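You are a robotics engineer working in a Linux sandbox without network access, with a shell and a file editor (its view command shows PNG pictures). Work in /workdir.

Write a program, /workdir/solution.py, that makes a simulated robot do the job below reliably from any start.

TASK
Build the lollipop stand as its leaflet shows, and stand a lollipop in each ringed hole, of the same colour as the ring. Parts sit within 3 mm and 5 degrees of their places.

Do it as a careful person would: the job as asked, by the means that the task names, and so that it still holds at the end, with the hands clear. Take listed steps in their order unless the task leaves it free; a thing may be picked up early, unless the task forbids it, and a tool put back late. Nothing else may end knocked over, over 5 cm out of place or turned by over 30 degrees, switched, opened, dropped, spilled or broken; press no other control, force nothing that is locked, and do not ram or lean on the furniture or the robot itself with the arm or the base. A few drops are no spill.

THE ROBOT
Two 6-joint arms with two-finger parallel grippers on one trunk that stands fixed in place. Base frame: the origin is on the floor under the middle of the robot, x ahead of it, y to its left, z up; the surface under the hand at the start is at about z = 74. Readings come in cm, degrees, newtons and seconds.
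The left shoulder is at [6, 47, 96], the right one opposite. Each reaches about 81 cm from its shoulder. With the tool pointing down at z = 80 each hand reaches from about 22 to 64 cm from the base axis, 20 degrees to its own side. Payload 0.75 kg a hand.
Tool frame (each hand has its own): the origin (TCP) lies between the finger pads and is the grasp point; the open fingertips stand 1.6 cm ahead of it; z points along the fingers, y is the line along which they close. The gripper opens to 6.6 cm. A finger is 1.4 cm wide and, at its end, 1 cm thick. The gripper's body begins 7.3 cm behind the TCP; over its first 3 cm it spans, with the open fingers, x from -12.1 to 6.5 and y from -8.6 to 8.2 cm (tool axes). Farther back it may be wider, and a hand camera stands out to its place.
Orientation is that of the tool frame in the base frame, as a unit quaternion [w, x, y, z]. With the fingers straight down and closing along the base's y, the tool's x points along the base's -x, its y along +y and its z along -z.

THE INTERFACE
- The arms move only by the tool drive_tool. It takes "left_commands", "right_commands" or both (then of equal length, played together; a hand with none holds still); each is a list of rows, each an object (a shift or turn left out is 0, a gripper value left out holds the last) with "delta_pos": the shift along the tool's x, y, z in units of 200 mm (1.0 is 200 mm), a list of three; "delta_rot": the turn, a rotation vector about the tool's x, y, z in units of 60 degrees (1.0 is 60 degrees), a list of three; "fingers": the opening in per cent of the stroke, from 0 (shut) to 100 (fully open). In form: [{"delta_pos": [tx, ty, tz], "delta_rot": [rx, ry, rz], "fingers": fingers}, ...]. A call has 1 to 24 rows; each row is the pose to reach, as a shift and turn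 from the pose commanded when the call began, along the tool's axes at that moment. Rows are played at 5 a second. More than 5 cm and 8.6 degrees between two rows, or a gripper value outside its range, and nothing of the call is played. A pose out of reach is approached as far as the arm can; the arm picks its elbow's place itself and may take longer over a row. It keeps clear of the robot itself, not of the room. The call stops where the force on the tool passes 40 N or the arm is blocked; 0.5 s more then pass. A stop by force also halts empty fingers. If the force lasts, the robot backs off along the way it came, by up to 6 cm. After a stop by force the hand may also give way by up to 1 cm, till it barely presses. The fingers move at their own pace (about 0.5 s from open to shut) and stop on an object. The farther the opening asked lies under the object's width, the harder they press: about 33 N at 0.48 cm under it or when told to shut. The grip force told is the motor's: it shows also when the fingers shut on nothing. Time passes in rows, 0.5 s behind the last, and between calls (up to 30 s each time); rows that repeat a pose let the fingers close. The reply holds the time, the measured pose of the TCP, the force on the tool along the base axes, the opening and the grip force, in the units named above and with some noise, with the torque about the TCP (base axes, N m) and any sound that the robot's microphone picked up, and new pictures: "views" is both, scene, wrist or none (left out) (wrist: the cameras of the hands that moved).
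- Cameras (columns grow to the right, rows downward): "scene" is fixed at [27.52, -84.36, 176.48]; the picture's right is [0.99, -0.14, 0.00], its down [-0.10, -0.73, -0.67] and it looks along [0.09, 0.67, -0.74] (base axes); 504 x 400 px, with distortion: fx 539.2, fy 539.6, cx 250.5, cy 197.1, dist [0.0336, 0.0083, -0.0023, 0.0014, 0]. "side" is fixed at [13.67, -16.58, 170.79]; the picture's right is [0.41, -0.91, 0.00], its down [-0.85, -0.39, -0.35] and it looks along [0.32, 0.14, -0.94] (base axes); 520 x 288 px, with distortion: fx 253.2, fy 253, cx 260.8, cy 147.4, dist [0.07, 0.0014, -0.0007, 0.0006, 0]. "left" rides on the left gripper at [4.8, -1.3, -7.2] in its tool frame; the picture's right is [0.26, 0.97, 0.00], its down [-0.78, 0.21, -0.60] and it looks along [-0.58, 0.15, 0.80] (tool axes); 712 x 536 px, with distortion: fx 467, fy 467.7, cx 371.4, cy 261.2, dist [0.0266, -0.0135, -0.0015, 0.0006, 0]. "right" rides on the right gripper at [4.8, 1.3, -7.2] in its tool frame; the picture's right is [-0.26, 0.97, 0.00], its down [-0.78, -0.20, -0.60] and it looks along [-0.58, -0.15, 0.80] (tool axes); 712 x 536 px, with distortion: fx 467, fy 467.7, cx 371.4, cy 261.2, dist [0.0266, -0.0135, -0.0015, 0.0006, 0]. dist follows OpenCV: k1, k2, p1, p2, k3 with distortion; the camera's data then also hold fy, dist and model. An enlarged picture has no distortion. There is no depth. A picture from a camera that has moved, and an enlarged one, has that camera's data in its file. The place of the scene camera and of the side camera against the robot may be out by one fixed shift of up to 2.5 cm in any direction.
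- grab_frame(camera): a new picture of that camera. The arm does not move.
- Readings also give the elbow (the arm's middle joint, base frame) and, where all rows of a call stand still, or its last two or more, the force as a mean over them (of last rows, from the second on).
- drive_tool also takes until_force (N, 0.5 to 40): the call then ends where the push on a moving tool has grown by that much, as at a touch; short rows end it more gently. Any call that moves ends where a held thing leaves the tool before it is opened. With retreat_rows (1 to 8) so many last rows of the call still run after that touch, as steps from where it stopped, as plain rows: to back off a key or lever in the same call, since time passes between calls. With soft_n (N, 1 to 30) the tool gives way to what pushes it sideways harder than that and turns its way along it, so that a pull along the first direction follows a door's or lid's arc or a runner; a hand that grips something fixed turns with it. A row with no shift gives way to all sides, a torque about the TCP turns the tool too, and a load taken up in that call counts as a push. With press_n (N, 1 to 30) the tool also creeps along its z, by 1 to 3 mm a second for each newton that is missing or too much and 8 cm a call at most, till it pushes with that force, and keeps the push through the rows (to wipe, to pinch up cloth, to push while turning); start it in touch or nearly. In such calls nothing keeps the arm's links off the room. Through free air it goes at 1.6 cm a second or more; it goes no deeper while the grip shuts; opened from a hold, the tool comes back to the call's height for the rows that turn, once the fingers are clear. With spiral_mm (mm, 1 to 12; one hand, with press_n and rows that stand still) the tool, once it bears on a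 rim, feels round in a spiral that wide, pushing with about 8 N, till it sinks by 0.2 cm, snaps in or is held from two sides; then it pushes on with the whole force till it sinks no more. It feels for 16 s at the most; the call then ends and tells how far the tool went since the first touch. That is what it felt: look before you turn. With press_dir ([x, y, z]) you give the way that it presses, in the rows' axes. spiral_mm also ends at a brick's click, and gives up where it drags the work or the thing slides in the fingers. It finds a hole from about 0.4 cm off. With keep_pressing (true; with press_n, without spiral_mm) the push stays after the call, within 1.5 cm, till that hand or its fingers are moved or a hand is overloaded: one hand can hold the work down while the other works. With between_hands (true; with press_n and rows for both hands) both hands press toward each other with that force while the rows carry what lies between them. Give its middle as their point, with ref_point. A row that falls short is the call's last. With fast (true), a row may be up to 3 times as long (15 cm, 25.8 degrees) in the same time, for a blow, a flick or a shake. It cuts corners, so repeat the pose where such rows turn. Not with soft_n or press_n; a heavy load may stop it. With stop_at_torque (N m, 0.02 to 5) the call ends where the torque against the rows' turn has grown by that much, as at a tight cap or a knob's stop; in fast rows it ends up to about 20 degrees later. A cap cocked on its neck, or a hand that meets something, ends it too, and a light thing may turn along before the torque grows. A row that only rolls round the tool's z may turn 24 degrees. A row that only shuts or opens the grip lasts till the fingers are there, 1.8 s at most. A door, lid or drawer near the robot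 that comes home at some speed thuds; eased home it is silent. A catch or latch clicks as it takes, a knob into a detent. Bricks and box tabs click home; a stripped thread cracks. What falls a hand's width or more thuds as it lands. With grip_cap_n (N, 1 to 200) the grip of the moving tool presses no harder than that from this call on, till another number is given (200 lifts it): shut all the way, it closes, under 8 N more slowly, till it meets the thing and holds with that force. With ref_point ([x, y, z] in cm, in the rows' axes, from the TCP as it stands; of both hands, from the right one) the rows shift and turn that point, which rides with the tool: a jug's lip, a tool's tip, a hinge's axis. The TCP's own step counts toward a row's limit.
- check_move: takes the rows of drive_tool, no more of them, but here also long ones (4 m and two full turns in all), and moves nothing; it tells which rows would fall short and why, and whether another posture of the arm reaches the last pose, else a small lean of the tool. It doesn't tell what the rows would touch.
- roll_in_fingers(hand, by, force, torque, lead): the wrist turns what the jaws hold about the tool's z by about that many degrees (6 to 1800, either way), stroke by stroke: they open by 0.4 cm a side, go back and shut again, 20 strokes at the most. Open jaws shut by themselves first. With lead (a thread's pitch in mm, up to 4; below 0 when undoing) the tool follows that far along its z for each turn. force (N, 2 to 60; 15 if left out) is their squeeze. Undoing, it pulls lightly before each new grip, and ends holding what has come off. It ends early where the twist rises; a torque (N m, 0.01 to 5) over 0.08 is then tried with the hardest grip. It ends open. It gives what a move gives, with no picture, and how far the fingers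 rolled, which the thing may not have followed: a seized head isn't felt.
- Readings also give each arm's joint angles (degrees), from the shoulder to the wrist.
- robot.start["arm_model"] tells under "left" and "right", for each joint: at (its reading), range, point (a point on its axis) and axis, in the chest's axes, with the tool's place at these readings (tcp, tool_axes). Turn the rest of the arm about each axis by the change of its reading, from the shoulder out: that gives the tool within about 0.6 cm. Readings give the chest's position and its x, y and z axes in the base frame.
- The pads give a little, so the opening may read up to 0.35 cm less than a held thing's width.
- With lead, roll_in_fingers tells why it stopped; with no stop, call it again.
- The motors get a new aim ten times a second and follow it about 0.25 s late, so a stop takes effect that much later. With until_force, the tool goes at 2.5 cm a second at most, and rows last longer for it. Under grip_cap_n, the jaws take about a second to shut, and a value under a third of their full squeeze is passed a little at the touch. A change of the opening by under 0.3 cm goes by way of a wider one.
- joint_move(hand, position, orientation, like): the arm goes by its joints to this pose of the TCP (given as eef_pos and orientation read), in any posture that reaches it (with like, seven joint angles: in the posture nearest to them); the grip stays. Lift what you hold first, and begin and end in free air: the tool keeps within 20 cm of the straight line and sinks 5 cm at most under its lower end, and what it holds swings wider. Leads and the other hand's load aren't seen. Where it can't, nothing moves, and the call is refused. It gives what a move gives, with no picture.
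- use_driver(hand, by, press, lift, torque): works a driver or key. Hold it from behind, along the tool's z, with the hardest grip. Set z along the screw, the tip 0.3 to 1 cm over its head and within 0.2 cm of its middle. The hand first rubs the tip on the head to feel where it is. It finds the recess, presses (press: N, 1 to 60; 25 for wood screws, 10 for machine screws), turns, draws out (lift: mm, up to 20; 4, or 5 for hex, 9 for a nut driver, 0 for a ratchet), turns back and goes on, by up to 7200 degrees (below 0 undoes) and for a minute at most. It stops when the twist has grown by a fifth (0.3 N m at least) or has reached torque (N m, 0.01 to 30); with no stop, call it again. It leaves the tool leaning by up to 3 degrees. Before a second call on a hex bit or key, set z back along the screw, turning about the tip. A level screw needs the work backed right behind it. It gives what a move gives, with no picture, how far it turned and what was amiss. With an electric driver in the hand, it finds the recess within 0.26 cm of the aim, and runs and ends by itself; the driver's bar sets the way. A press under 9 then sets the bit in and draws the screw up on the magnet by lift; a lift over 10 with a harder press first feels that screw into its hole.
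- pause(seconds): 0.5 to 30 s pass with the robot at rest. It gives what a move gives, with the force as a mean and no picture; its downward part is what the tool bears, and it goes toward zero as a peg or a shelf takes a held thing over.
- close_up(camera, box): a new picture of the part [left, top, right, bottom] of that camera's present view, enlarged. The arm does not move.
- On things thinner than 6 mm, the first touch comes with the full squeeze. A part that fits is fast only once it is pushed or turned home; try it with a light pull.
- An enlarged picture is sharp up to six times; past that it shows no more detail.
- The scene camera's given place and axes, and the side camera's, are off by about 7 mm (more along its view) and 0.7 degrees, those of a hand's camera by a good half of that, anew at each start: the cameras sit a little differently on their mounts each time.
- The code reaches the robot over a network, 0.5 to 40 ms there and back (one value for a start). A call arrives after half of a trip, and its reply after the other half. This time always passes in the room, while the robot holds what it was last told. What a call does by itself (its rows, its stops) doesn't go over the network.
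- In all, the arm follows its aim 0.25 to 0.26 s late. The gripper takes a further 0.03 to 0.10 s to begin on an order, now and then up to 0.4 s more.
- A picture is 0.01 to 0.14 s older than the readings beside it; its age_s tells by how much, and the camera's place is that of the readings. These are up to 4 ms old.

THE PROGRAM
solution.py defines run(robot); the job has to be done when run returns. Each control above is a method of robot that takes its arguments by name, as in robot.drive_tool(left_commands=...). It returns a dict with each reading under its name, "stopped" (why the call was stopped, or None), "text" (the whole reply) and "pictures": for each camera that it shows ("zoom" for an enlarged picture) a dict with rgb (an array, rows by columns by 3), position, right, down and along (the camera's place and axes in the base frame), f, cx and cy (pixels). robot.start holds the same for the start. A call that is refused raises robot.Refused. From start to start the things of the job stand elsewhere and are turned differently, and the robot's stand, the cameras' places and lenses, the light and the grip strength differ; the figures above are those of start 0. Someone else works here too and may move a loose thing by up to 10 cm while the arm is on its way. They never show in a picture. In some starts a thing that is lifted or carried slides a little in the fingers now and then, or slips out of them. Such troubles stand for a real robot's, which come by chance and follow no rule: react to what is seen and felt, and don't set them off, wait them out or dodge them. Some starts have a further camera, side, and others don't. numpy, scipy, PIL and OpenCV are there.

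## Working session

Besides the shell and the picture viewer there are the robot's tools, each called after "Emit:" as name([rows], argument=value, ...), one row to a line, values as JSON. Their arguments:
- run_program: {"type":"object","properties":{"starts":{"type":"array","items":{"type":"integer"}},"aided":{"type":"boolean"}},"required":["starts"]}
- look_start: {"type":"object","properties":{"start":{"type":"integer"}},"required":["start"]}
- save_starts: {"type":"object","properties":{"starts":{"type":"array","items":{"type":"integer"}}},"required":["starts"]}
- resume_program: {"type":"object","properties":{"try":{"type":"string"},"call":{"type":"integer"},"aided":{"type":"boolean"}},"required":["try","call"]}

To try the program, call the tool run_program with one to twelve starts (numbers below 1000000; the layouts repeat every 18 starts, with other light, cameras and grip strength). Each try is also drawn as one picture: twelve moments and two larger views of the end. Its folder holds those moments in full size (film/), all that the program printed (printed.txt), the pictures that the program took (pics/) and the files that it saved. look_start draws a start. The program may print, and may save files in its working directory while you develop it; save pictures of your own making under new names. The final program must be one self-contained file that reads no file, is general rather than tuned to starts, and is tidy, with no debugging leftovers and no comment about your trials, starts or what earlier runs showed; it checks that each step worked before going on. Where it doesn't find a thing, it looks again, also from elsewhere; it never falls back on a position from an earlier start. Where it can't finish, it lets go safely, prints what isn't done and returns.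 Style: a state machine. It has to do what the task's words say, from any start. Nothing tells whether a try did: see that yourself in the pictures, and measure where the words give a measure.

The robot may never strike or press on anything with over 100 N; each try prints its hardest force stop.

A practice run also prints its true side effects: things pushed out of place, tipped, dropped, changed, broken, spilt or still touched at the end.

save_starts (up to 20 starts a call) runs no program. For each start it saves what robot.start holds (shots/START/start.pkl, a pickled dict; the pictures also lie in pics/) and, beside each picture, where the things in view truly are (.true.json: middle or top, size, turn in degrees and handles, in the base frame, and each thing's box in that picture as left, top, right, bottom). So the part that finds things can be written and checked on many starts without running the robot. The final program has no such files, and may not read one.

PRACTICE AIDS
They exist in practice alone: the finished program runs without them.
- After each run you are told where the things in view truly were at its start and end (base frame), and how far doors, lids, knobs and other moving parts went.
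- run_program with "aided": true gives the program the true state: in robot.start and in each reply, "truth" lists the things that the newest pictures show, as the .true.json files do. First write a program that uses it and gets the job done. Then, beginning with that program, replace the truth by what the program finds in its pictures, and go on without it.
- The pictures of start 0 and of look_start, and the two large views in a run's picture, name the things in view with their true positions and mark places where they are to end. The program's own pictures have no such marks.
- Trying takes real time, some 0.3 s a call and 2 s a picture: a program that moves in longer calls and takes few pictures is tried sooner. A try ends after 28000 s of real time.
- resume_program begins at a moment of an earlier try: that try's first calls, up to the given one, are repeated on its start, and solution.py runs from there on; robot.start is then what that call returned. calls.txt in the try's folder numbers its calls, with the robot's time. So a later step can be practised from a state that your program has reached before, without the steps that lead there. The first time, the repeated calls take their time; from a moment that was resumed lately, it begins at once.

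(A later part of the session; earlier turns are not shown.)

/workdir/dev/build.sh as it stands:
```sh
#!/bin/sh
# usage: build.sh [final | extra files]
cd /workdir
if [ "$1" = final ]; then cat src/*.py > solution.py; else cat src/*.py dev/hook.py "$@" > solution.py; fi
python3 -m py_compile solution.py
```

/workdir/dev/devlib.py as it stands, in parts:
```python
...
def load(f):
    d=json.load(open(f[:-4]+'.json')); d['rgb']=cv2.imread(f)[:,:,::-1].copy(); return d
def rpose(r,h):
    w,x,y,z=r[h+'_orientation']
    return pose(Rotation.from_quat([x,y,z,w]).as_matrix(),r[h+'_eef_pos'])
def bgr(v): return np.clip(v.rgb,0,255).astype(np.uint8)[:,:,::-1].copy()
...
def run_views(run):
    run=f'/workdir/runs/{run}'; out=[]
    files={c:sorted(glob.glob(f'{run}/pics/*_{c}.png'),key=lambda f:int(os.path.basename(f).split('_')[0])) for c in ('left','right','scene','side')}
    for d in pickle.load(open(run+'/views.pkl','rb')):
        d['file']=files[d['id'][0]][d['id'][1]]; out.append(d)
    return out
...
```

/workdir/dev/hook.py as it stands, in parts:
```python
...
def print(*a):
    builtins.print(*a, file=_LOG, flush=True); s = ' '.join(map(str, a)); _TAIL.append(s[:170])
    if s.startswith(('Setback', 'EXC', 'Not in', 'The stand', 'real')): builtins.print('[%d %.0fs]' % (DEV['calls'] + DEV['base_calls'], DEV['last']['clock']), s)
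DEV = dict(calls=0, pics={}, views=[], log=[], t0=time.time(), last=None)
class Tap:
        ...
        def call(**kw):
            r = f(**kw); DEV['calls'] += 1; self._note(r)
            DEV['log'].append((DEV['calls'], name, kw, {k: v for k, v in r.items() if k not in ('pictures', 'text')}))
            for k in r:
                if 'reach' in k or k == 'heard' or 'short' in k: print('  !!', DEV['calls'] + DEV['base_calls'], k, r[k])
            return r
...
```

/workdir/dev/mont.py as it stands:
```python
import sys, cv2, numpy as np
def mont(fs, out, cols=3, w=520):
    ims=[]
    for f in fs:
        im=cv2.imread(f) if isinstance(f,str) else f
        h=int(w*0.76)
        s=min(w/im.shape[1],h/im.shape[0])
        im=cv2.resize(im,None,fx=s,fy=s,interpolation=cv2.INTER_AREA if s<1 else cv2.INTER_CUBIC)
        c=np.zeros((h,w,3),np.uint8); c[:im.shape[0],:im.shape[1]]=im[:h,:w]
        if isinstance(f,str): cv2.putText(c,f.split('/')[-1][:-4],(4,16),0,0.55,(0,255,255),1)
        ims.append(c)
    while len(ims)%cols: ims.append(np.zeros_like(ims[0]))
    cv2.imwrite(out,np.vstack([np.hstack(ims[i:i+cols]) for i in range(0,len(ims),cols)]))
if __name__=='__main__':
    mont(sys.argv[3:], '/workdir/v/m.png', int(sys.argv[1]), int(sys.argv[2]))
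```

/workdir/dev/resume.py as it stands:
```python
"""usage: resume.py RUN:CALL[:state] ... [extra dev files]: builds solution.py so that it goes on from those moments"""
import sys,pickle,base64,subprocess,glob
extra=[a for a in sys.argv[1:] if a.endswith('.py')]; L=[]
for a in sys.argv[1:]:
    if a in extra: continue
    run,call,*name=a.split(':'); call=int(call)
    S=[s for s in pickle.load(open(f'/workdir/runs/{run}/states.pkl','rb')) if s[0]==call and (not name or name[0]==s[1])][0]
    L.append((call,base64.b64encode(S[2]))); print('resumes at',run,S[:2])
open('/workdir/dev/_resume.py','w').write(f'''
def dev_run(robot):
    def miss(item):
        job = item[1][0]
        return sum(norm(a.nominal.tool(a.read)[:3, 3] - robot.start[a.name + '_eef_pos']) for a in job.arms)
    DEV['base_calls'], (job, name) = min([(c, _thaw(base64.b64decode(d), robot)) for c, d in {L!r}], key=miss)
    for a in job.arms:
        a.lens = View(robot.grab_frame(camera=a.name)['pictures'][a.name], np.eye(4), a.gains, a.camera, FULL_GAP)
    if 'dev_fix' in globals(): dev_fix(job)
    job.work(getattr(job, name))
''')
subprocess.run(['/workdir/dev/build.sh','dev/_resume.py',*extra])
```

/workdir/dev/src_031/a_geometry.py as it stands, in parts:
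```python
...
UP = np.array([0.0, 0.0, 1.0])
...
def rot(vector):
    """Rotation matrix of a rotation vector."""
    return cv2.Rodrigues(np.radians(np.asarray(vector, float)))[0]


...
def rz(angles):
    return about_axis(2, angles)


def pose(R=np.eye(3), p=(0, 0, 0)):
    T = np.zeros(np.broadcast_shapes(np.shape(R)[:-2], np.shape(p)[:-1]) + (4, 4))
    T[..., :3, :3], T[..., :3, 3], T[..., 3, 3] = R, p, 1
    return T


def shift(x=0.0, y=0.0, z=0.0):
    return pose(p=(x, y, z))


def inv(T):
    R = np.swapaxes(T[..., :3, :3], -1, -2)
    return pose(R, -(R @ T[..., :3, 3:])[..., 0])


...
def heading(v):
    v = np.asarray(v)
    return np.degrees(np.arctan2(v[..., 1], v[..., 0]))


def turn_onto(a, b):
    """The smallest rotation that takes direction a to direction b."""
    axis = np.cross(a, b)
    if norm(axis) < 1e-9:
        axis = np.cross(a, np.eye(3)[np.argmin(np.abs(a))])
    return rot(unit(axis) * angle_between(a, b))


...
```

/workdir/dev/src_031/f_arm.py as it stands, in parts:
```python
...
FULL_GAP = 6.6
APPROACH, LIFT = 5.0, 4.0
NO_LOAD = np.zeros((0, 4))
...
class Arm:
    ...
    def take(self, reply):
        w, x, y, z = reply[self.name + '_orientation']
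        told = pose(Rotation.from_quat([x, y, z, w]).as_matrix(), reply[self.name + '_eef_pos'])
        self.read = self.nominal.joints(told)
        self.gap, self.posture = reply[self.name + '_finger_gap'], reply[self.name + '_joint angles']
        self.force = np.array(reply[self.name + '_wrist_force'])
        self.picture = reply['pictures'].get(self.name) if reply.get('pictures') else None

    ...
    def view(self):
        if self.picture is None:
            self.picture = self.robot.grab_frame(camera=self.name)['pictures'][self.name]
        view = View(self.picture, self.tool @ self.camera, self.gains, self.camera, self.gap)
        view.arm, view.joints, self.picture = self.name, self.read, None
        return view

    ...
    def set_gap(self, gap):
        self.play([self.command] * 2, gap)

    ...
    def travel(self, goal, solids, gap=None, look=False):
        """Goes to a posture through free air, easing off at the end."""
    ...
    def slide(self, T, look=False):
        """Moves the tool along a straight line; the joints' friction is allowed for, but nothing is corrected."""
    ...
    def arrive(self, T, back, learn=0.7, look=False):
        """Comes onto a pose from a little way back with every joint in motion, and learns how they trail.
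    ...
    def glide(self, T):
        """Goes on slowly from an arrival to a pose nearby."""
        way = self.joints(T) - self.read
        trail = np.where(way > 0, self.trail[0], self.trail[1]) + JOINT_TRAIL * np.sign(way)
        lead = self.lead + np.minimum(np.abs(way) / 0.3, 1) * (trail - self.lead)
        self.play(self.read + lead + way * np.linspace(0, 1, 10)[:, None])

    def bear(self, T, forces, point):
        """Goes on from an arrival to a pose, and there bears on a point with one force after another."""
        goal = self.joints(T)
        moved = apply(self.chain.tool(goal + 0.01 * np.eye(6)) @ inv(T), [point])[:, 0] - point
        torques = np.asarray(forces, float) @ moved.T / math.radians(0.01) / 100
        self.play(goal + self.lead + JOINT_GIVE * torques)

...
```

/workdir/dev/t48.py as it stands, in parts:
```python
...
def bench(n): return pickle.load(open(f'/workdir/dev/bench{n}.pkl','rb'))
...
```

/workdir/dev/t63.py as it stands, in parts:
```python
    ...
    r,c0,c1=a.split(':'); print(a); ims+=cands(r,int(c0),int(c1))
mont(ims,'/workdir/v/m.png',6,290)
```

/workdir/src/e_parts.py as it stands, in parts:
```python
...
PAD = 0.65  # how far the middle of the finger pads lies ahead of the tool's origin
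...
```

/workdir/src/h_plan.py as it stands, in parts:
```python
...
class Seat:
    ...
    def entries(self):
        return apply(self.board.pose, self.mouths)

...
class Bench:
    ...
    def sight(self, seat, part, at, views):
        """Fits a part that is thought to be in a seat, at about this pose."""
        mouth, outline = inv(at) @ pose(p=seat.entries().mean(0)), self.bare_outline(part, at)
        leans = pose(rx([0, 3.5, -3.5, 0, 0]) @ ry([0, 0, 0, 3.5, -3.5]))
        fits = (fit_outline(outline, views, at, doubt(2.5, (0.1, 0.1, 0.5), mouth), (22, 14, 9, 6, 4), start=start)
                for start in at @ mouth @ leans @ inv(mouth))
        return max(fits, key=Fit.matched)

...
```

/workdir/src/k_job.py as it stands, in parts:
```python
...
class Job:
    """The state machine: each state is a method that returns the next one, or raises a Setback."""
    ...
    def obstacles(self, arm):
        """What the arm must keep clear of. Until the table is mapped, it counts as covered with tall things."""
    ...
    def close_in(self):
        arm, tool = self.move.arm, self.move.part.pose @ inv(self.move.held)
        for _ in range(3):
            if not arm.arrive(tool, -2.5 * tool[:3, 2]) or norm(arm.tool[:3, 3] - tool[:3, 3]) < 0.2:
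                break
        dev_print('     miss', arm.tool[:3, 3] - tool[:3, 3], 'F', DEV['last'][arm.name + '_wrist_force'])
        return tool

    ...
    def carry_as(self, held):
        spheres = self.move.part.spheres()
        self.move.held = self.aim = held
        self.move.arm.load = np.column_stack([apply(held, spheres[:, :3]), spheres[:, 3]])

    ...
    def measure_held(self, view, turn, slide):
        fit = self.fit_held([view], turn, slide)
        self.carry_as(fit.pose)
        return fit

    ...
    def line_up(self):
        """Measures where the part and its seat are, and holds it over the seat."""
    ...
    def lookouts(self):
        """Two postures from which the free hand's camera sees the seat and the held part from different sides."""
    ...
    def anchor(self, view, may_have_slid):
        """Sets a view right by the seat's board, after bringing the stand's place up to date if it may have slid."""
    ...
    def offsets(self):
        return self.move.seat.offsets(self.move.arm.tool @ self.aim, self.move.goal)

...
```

```bash
cd /workdir; grep '^>>' $(ls -d runs/* | tail -1)/log.txt
```

```text
>> tool [[ 0.29 -0.05  0.96]
>> 0 off [-0.13  0.04  0.11] held ( 0.07 -0.02  0.00| 0.5 -0.4) open ( 0.55  0.17  0.01| 4.4  1.3) dev slide -0.36/-0.19 -0.30/-0.65 -0.23/-1.03 -0.29/-1.49 -0.31/-1.83 away ( 0.52  0.16  0.01| 4.1  1.3)
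>> 1 off [-0.06  0.03  0.13] held ( 0.06  0.02  0.03| 0.7 -0.1) open ( 0.10  0.29  0.03| 0.7  2.2) dev glide -0.07/-0.50 -0.05/-0.79 -0.07/-1.18 -0.04/-1.56 -0.06/-1.96 away ( 0.09  0.29  0.02| 0.6  2.2)
>> 2 off [ 0.07 -0.01  0.1 ] held ( 0.07 -0.05 -0.01| 0.1 -0.4) open (-0.05 -0.46 -0.01|-0.8 -3.7) dev flip -0.32/-0.15 -0.28/-0.51 -0.34/-0.87 -0.23/-1.31 -0.34/-1.67 away ( 0.03  0.23  0.02|-0.2  1.8)
>> 3 off [0.02 0.08 0.09] held ( 0.04  0.04  0.02| 0.1  0.1) open ( 0.32  0.20  0.01| 2.4  1.5) dev loop -0.38/-0.02 -0.10/-0.55 0.02/-1.13 -0.01/-1.58 0.05/-1.95 away ( 0.30  0.20  0.03| 2.2  1.6)
>> 4 off [ 0.   -0.02  0.11] held ( 0.04  0.01 -0.01| 0.4 -0.1) open ( 0.32 -0.08  0.01| 2.5 -0.7) dev slide -0.25/-0.15 -0.25/-0.59 -0.19/-0.95 -0.24/-1.42 -0.28/-1.87 away ( 0.29 -0.06  0.03| 2.2 -0.6)
>> 5 off [-0.04  0.05  0.13] held ( 0.06  0.01  0.01| 0.7 -0.3) open (-0.26  0.24  0.01|-2.2  1.9) dev glide 0.13/-0.38 -0.00/-0.75 0.03/-1.22 0.01/-1.63 -0.06/-1.97 away (-0.26  0.24  0.03|-2.1  2.0)
>> 6 off [0.02 0.13 0.13] held ( 0.01  0.05  0.07| 0.1 -0.0) open ( 0.08  0.61 -0.02| 0.7  5.1) dev flip -0.30/-0.14 -0.23/-0.48 -0.23/-0.94 -0.21/-1.23 -0.21/-1.64 away ( 0.06  0.62  0.00| 0.4  5.2)
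>> 7 off [0.02 0.04 0.1 ] held ( 0.02  0.03  0.02| 0.0 -0.2) open ( 0.54 -0.20 -0.00| 4.2 -1.8) dev loop -0.39/-0.09 -0.13/-0.63 0.02/-1.01 -0.07/-1.52 0.04/-2.03 away ( 0.53 -0.08  0.01| 4.2 -0.8)
>> 8 off [-0.03  0.02  0.11] held ( 0.06 -0.05 -0.00| 0.7 -0.5) open ( 0.08  0.52 -0.01| 0.7  4.2) dev slide -0.32/-0.21 -0.35/-0.65 -0.25/-1.01 -0.29/-1.46 -0.26/-1.87 away ( 0.06  0.54  0.01| 0.4  4.4)
>> 9 off [ 0.05 -0.04  0.12] held ( 0.06 -0.06  0.05| 0.2 -0.3) open ( 0.19  0.57 -0.02| 1.5  4.7) dev glide 0.11/-0.43 0.18/-0.77 0.12/-1.08 0.16/-1.49 0.14/-1.92 away (-0.23  0.53  0.02|-2.0  4.5)
>> 10 off [0.03 0.04 0.18] held ( 0.06  0.04  0.11| 0.5 -0.1) open ( 0.04  0.08  0.01| 0.2  0.4) dev flip -0.37/-0.18 -0.33/-0.54 -0.30/-0.85 -0.32/-1.28 -0.31/-1.74 away ( 0.53 -0.22  0.01| 4.2 -2.0)
>> 11 off [0.08 0.03 0.08] held ( 0.06 -0.01  0.03| 0.1 -0.4) open (-0.01  0.04  0.00|-0.4  0.1) dev loop -0.31/-0.01 -0.30/-0.53 0.05/-1.12 -0.04/-1.56 0.11/-2.02 away (-0.02  0.04  0.02|-0.4  0.2)
```

```bash
cd /workdir; cat > dev/e10.py <<'EOF'

def head_of(job, w):
    m = job.move; views = [m.arm.view(), w.view()]
    for v in views:
        try: job.anchor(v, False)
        except Setback: pass
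    home = job.bench.home(m.seat)
    fit = job.bench.sight(m.seat, m.part, home, views)
    L = inv(home) @ fit.pose
    return fit, '(%5.2f %5.2f %5.2f|%4.1f %4.1f)' % (*L[:3, 3], *np.degrees(L[:2, 2]))

def still(arm, n=2, fingers=None, **kw):
    rows = [{'delta_pos': [0, 0, 0]} for _ in range(n)]
    if fingers is not None: rows[0]['fingers'] = 100 * fingers / FULL_GAP
    return arm.call(arm.robot.drive_tool, **{arm.name + '_commands': rows}, views='none', **kw)

def experiment(job):
    m = job.move; arm, part = m.arm, m.part; w = arm.other
    DEV['loud'] = 0
    R = arm.tool[:3, :3].copy(); spin = inv(job.bench.home(m.seat)) @ m.goal
    q = job.lookouts()[0]
    w.travel(q, job.obstacles(w), FULL_GAP)
    for i, (az, tilt, off, late) in enumerate(VARIANTS):
        arm.slide(shift(z=3) @ arm.tool, look=True)
        job.measure_held(arm.view(), (2, 4, 2), (0.3, 0.1, 0.3))
        u = rz(heading(R[:, 2]) + az)[:, 0]; mouth = m.seat.entries()[0]
        m.goal = pose(p=mouth) @ pose(rot(tilt * np.cross(UP, u))) @ pose(p=-mouth) @ job.bench.home(m.seat) @ spin
        job.tries = 0; job.line_up()
        mouth = m.seat.entries().mean(0); tool = m.goal @ inv(job.aim)
        arm.arrive(shift(z=part.depth - 0.4) @ tool, 1.5 * UP, learn=0)
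        arm.bear(shift(z=part.depth / 3) @ tool, np.zeros((2, 3)), mouth)
        arm.bear(shift(z=0.05) @ tool, np.zeros((2, 3)), mouth)
        arm.glide(pose(p=off * u) @ shift(z=0.05) @ tool)
        notes = ['u', u[:2], tilt, off, late, 'off', job.offsets().ravel(), 'held', head_of(job, w)[1]]
        arm.load = NO_LOAD; part.pose = m.goal
        still(arm, fingers=2.8); notes += ['cage', head_of(job, w)[1]]
        if late: arm.glide(pose(p=late * u) @ arm.tool)
        arm.set_gap(m.hold.release)
        T0 = arm.tool
        arm.glide(T0 @ shift(z=-2)); arm.slide(T0 @ shift(z=-APPROACH), look=True)
        fit, s = head_of(job, w)
        print('>>', i, *notes, 'away', s)
        Rt = turn_onto(UP, fit.pose[:3, 2]) @ R
        tool = pose(Rt, fit.pose[:3, 3] - Rt @ (PAD * UP))
        arm.arrive(tool, -2.5 * tool[:3, 2])
        arm.set_gap(0)
        part.pose = None
        held = inv(arm.tool) @ fit.pose
        held[:3, :3] = turn_onto(m.held[:3, 2], held[:3, 2]) @ m.held[:3, :3]; held[1, 3] = 0
        job.carry_as(held)
def dev_fix(job):
    Job.work = lambda self, state: experiment(self)
    DEV['job'] = job
VARIANTS = [(180, 1.5, 0.25, 0), (90, 1.5, 0.25, 0), (-90, 1.5, 0.25, 0), (0, 1.5, 0.25, 0)] * 4
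EOF
python3 dev/resume.py 033_start145:168:release dev/e10.py
```

```text
resumes at 033_start145 (168, 'release')
```

Emit:
resume_program(try="033_start145", call=168)

```text
start 145: the program ran to its end; ended at 596 s after 138 calls; force stops 0; side effects: lo pink is still touched; lo shelf does not stay where it was left; lo pink does not stay where it was left; lo sign does not stay where it was left; picture: runs/038_start145/film.png
truly, at the start (base frame, cm): stand post middle [36.7, -20.5, 79.5], turned -76.0 degrees; stand post middle [38.4, -27.3, 79.5], turned -76.0 degrees; stand shelf middle [35.2, -0.7, 74.9], turned -89.0 degrees; lollipop sign middle [46.5, -21.7, 80.7], turned -76.0 degrees; purple lollipop middle [57.9, -11.2, 74.9], turned -27.0 degrees; blue lollipop middle [38.0, 32.1, 74.9], turned -123.0 degrees; pink lollipop middle [49.8, 33.7, 74.9], turned -108.0 degrees; red lollipop middle [64.0, 30.8, 74.9], turned -22.0 degrees; yellow lollipop middle [55.3, 13.6, 74.9], turned 75.0 degrees; green lollipop middle [32.4, 14.5, 74.9], turned -135.0 degrees; orange lollipop middle [32.8, 22.9, 76.0], turned -88.0 degrees; brown lollipop middle [43.4, 19.7, 78.8], turned -129.0 degrees; lollipop holder middle [46.8, 23.0, 75.0], turned -90.0 degrees; stand base middle [46.8, 1.5, 75.3], turned -90.0 degrees; parts holder middle [41.9, -22.8, 75.0], turned -76.0 degrees; folded orange t-shirt middle [47.0, 49.5, 77.1], turned -89.0 degrees
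truly, at the end (base frame, cm): stand post middle [50.3, -7.1, 80.1], turned 95.0 degrees; stand post middle [50.3, 10.1, 80.1], turned -96.0 degrees; stand shelf middle [53.1, -2.7, 85.7], turned -178.0 degrees; lollipop sign middle [54.6, -5.0, 91.0], turned -178.0 degrees; purple lollipop middle [58.2, -17.2, 74.9], turned -14.0 degrees; blue lollipop middle [38.0, 32.1, 74.9], turned -123.0 degrees; pink lollipop middle [48.9, -2.3, 91.3], turned 90.0 degrees; red lollipop middle [64.0, 30.8, 74.9], turned -22.0 degrees; yellow lollipop middle [30.3, 38.2, 74.9], turned -9.0 degrees; green lollipop middle [32.4, 14.5, 74.9], turned -135.0 degrees; orange lollipop middle [32.8, 22.9, 76.0], turned -88.0 degrees; parts holder middle [41.7, -22.9, 75.0], turned -75.0 degrees; stand base middle [46.8, 1.5, 75.3], turned -90.0 degrees; brown lollipop middle [43.4, 19.7, 78.8], turned -129.0 degrees; lollipop leaflet middle [73.2, -4.8, 87.3], turned -91.0 degrees; green toffee middle [38.5, -37.5, 75.2], turned -89.0 degrees
[306 596s] EXCEPTION     self.anchor(view, True)
    ~~~~~~~~~~~^^^^^^^^^^^^
  File "solution.py", line 2170, in anchor
    raise Setback(f'the {board.name} is not where it was')
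<run_path>.Setback: the shelf is not where it was

filled 4
[306 596s] real 182 s, cpu 14 s
```

```bash
cd /workdir; grep '^>>' $(ls -d runs/* | tail -1)/log.txt
```

```text
>> 0 u [-0.98  0.19] 1.5 0.25 0 off [-0.27  0.1   0.1 ] held (-0.10 -0.02  0.01|-0.9 -0.5) cage (-0.53  0.05 -0.11|-4.3  0.2) away (-0.66  0.12 -0.00|-5.7  0.9)
>> 1 u [0.19 0.98] 1.5 0.25 0 off [0.02 0.17 0.1 ] held ( 0.09  0.18 -0.00| 1.0  1.0) cage ( 0.20  0.36  0.02| 1.5  2.9) away ( 0.18  0.37  0.03| 1.3  3.0)
>> 2 u [-0.19 -0.98] 1.5 0.25 0 off [ 0.15 -0.1   0.09] held ( 0.02 -0.21  0.01|-0.2 -1.4) cage ( 0.00 -0.32  0.02|-0.3 -2.5) away ( 0.00 -0.42  0.02|-0.3 -3.2)
>> 3 u [ 0.98 -0.19] 1.5 0.25 0 off [ 0.27 -0.09  0.4 ] held ( 0.24 -0.05  0.33| 1.8 -0.1) cage ( 0.53 -0.13  0.03| 4.1 -1.0) away ( 0.53 -0.22 -0.00| 4.2 -1.7)
>> 4 u [-0.98  0.19] 1.5 0.25 0 off [-0.09  0.07  0.13] held (-0.16  0.02  0.04|-1.3 -0.1) cage ( 0.26 -0.06  0.04| 1.7 -0.6) away ( 0.29 -0.14  0.01| 2.0 -1.2)
>> 5 u [0.19 0.98] 1.5 0.25 0 off [-0.01  0.15  0.12] held ( 0.08  0.17  0.01| 0.5  1.1) cage ( 0.22  0.32 -0.00| 1.7  2.7) away ( 0.23  0.42  0.01| 1.6  3.5)
>> 6 u [-0.19 -0.98] 1.5 0.25 0 off [ 0.13 -0.16  0.09] held ( 0.04 -0.23  0.00|-0.1 -1.7) cage (-0.22 -0.44 -0.00|-2.1 -3.7) away (-0.34 -0.55 -0.01|-3.1 -4.7)
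```

```bash
cd /workdir/dev; tail -14 ../runs/038_start145/log.txt | cut -c1-200; python3 - <<'EOF'
from devlib import *
L=pickle.load(open('/workdir/runs/038_start145/log.pkl','rb'))
for c,name,kw,rep in L[-16:]:
    if 'cmd' in rep:
        n,cmd,read=rep['cmd']; print(c,n,len(kw[n+'_commands']),rep[n+'_eef_pos'],'dq',cmd-read,'F',rep[n+'_wrist_force'],rep[n+'_finger_gap'],rep['stopped'],rep.get('heard'))
V=run_views('038_start145')[-5:]
os.path.exists('/workdir/v/m.png') and os.remove('/workdir/v/m.png')
ims=[]
for d in V:
    im=cv2.imread(d['file']); cv2.putText(im,str(d['call']),(5,25),0,0.9,(0,255,255),2); ims.append(im)
mont(ims,'/workdir/v/m.png',3,560)
EOF
```

```text
[285 566s] line_up 
     tip at [0.94 0.61 0.  ] beside [0.17 0.88 0.  ] pitch 73.2 [0.15 0.02 0.67]
     tip at [0.19 0.91 0.  ] beside [0.17 0.88 0.  ] pitch 73.2 [0.16 0.02 0.65]
     hover off [-0.11  0.08  1.99] turn [ 0.4 -0.  -0.1] F [0.7, 0.8, 0.8] dq [ 0.23  1.18 -0.35 -0.    0.26 -0.15] gap 2.58
     hover off [0.01 0.02 1.99] turn [-0.3 -0.   0. ] F [0.4, -1.2, 1.3] dq [ 0.16  1.2  -0.53 -0.32  0.36  0.53] gap 2.58
>> 6 u [-0.19 -0.98] 1.5 0.25 0 off [ 0.13 -0.16  0.09] held ( 0.04 -0.23  0.00|-0.1 -1.7) cage (-0.22 -0.44 -0.00|-2.1 -3.7) away (-0.34 -0.55 -0.01|-3.1 -4.7)
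[305 594s] line_up 
EXCEPTION     self.anchor(view, True)
    ~~~~~~~~~~~^^^^^^^^^^^^
  File "solution.py", line 2170, in anchor
    raise Setback(f'the {board.name} is not where it was')
<run_path>.Setback: the shelf is not where it was

real 182 s, cpu 14 s
123 left 2 [49.02, -3.31, 91.97] dq [ 0.24  1.04 -0.04 -0.23 -0.03  0.19] F [0.2, -1.1, 0.8] 2.58 None None
124 left 2 [49.03, -3.32, 91.4] dq [ 0.25  0.83  0.13 -0.1  -0.1   0.08] F [-0.4, 0.7, 1.4] 2.58 None None
125 left 10 [49.1, -3.43, 91.42] dq [-0.09  1.01 -0.35 -0.31 -0.33  0.22] F [-2.5, 4.2, 3.9] 2.58 None None
131 left 2 [49.04, -3.54, 91.16] dq [-0.12  0.95 -0.44 -0.06  0.28  0.22] F [-1.2, 0.9, 0.1] 3.79 None None
132 left 10 [47.31, -3.26, 91.77] dq [-0.41 -0.81  0.13 -0.03  0.22 -0.14] F [1.5, -4.6, -2.1] 3.79 None None
133 left 5 [44.39, -2.5, 92.22] dq [-0.31 -0.79  0.05 -0.4   0.16  0.24] F [1.8, -3.8, -1.1] 3.79 None None
135 left 8 [48.6, -3.65, 91.16] dq [ 0.27  1.01 -1.09 -0.67 -0.26  0.8 ] F [-2.4, 4.4, 1.2] 3.79 None None
136 left 2 [48.61, -3.75, 91.18] dq [ 0.25  0.99 -1.   -0.76 -0.02  0.84] F [-1.8, 3.4, 1.5] 2.53 None None
137 left 4 [48.55, -3.58, 93.39] dq [-0.04 -0.81 -0.85  0.33  0.06  0.43] F [0.6, -0.9, -3.3] 2.53 None None
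138 left 9 [48.67, -2.08, 94.14] dq [ 0.11  0.97 -0.3   0.33  0.4  -0.1 ] F [-0.1, -0.5, 0.3] 2.53 None None
```

View /workdir/v/m.png

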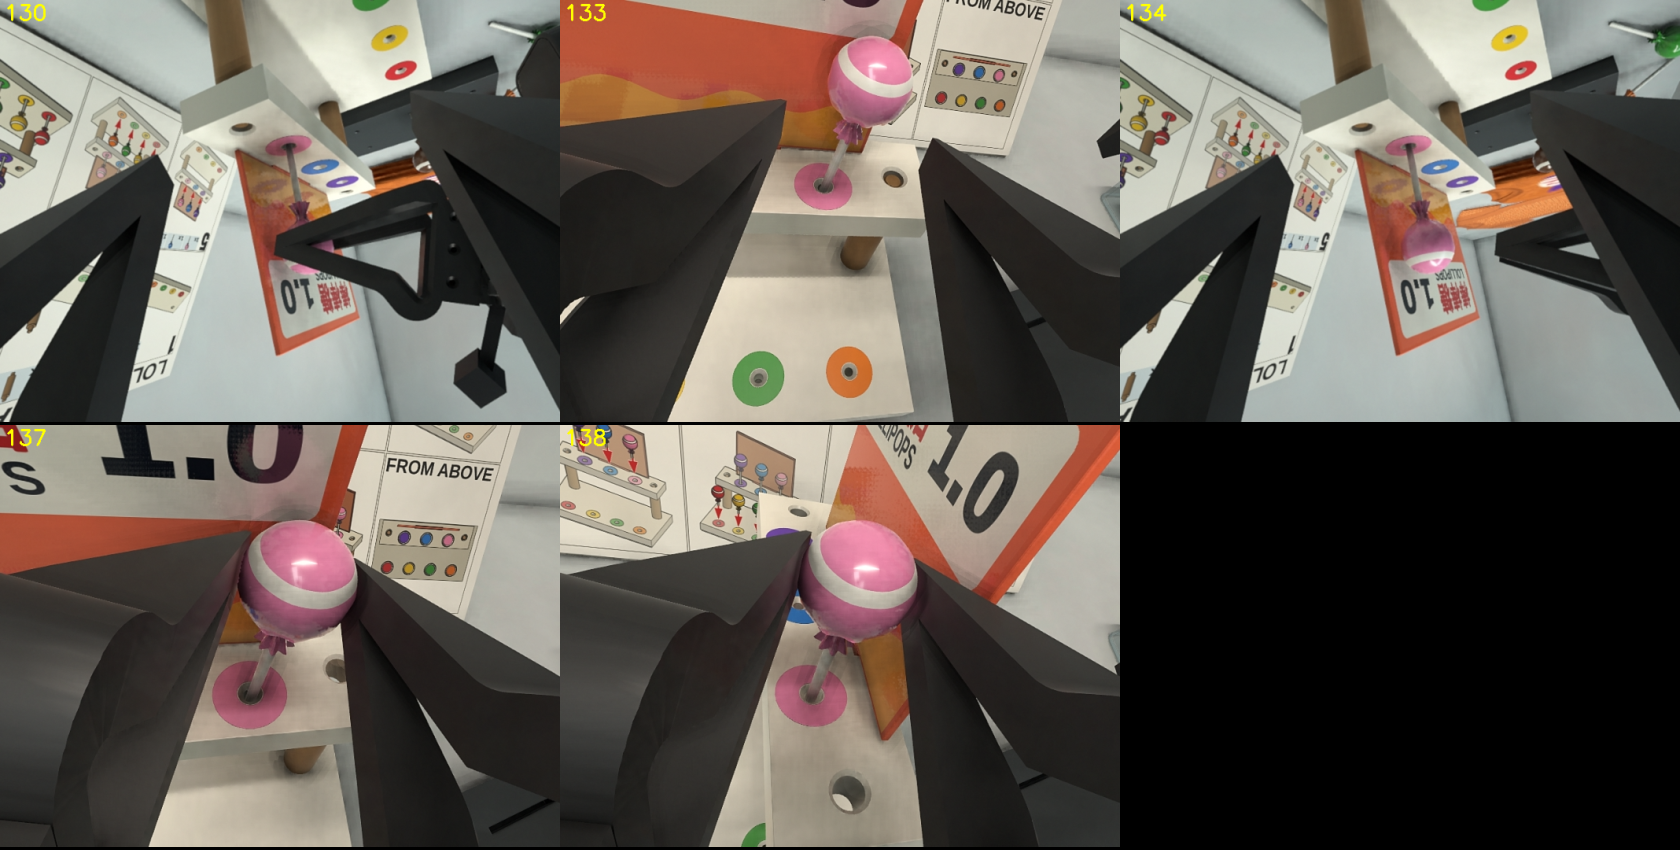

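```bash
cd /workdir; wc -l src/*; ls dev | head -100; ls runs | tail -12
```

```text
   132 src/a_geometry.py
    48 src/b_chain.py
    71 src/c_solids.py
   271 src/d_vision.py
   323 src/e_parts.py
   288 src/f_arm.py
   253 src/g_finding.py
   380 src/h_plan.py
   539 src/k_job.py
  2305 total
_resume.py
bench0.pkl
bench1.pkl
bench10.pkl
bench11.pkl
bench12.pkl
bench13.pkl
bench16.pkl
bench17.pkl
bench2.pkl
bench3.pkl
bench4.pkl
bench5.pkl
bench6.pkl
bench7.pkl
bench8.pkl
bench9.pkl
brief.sh
build.sh
cal.pkl
cam.py
common.py
devlib.py
e1.pkl
e1.py
e10.py
e2.pkl
e2.py
e3.py
e4.py
e5.py
e6.py
e7.py
e8.py
e9.py
fix1.py
fix2.py
fix3.py
fix4.py
fv.py
hook.py
kin.py
last.py
map_010_start0.pkl
map_010_start10.pkl
map_011_start1.pkl
map_011_start13.pkl
map_011_start17.pkl
map_011_start2.pkl
map_011_start3.pkl
map_011_start4.pkl
map_011_start6.pkl
map_011_start7.pkl
mont.py
resume.py
src_022
src_031
src_old1
stop1.py
stop2.py
stop_survey.py
sub.py
t1.py
t10.py
t11.py
t12.py
t13.py
t14.py
t15.py
t16.py
t17.py
t18.py
t19.py
t2.py
t20.py
t21.py
t22.py
t23.py
t24.py
t25.py
t26.py
t27.py
t28.py
t29.py
t3.py
t30.py
t31.py
t32.py
t33.py
t34.py
t35.py
t36.py
t37.py
t38.py
t39.py
t4.py
t40.py
t41.py
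t42.py
t43.py
033_start147
033_start148
033_start149
033_start150
033_start151
033_start152
033_start153
034_start145
035_start145
036_start145
037_start145
038_start145
```

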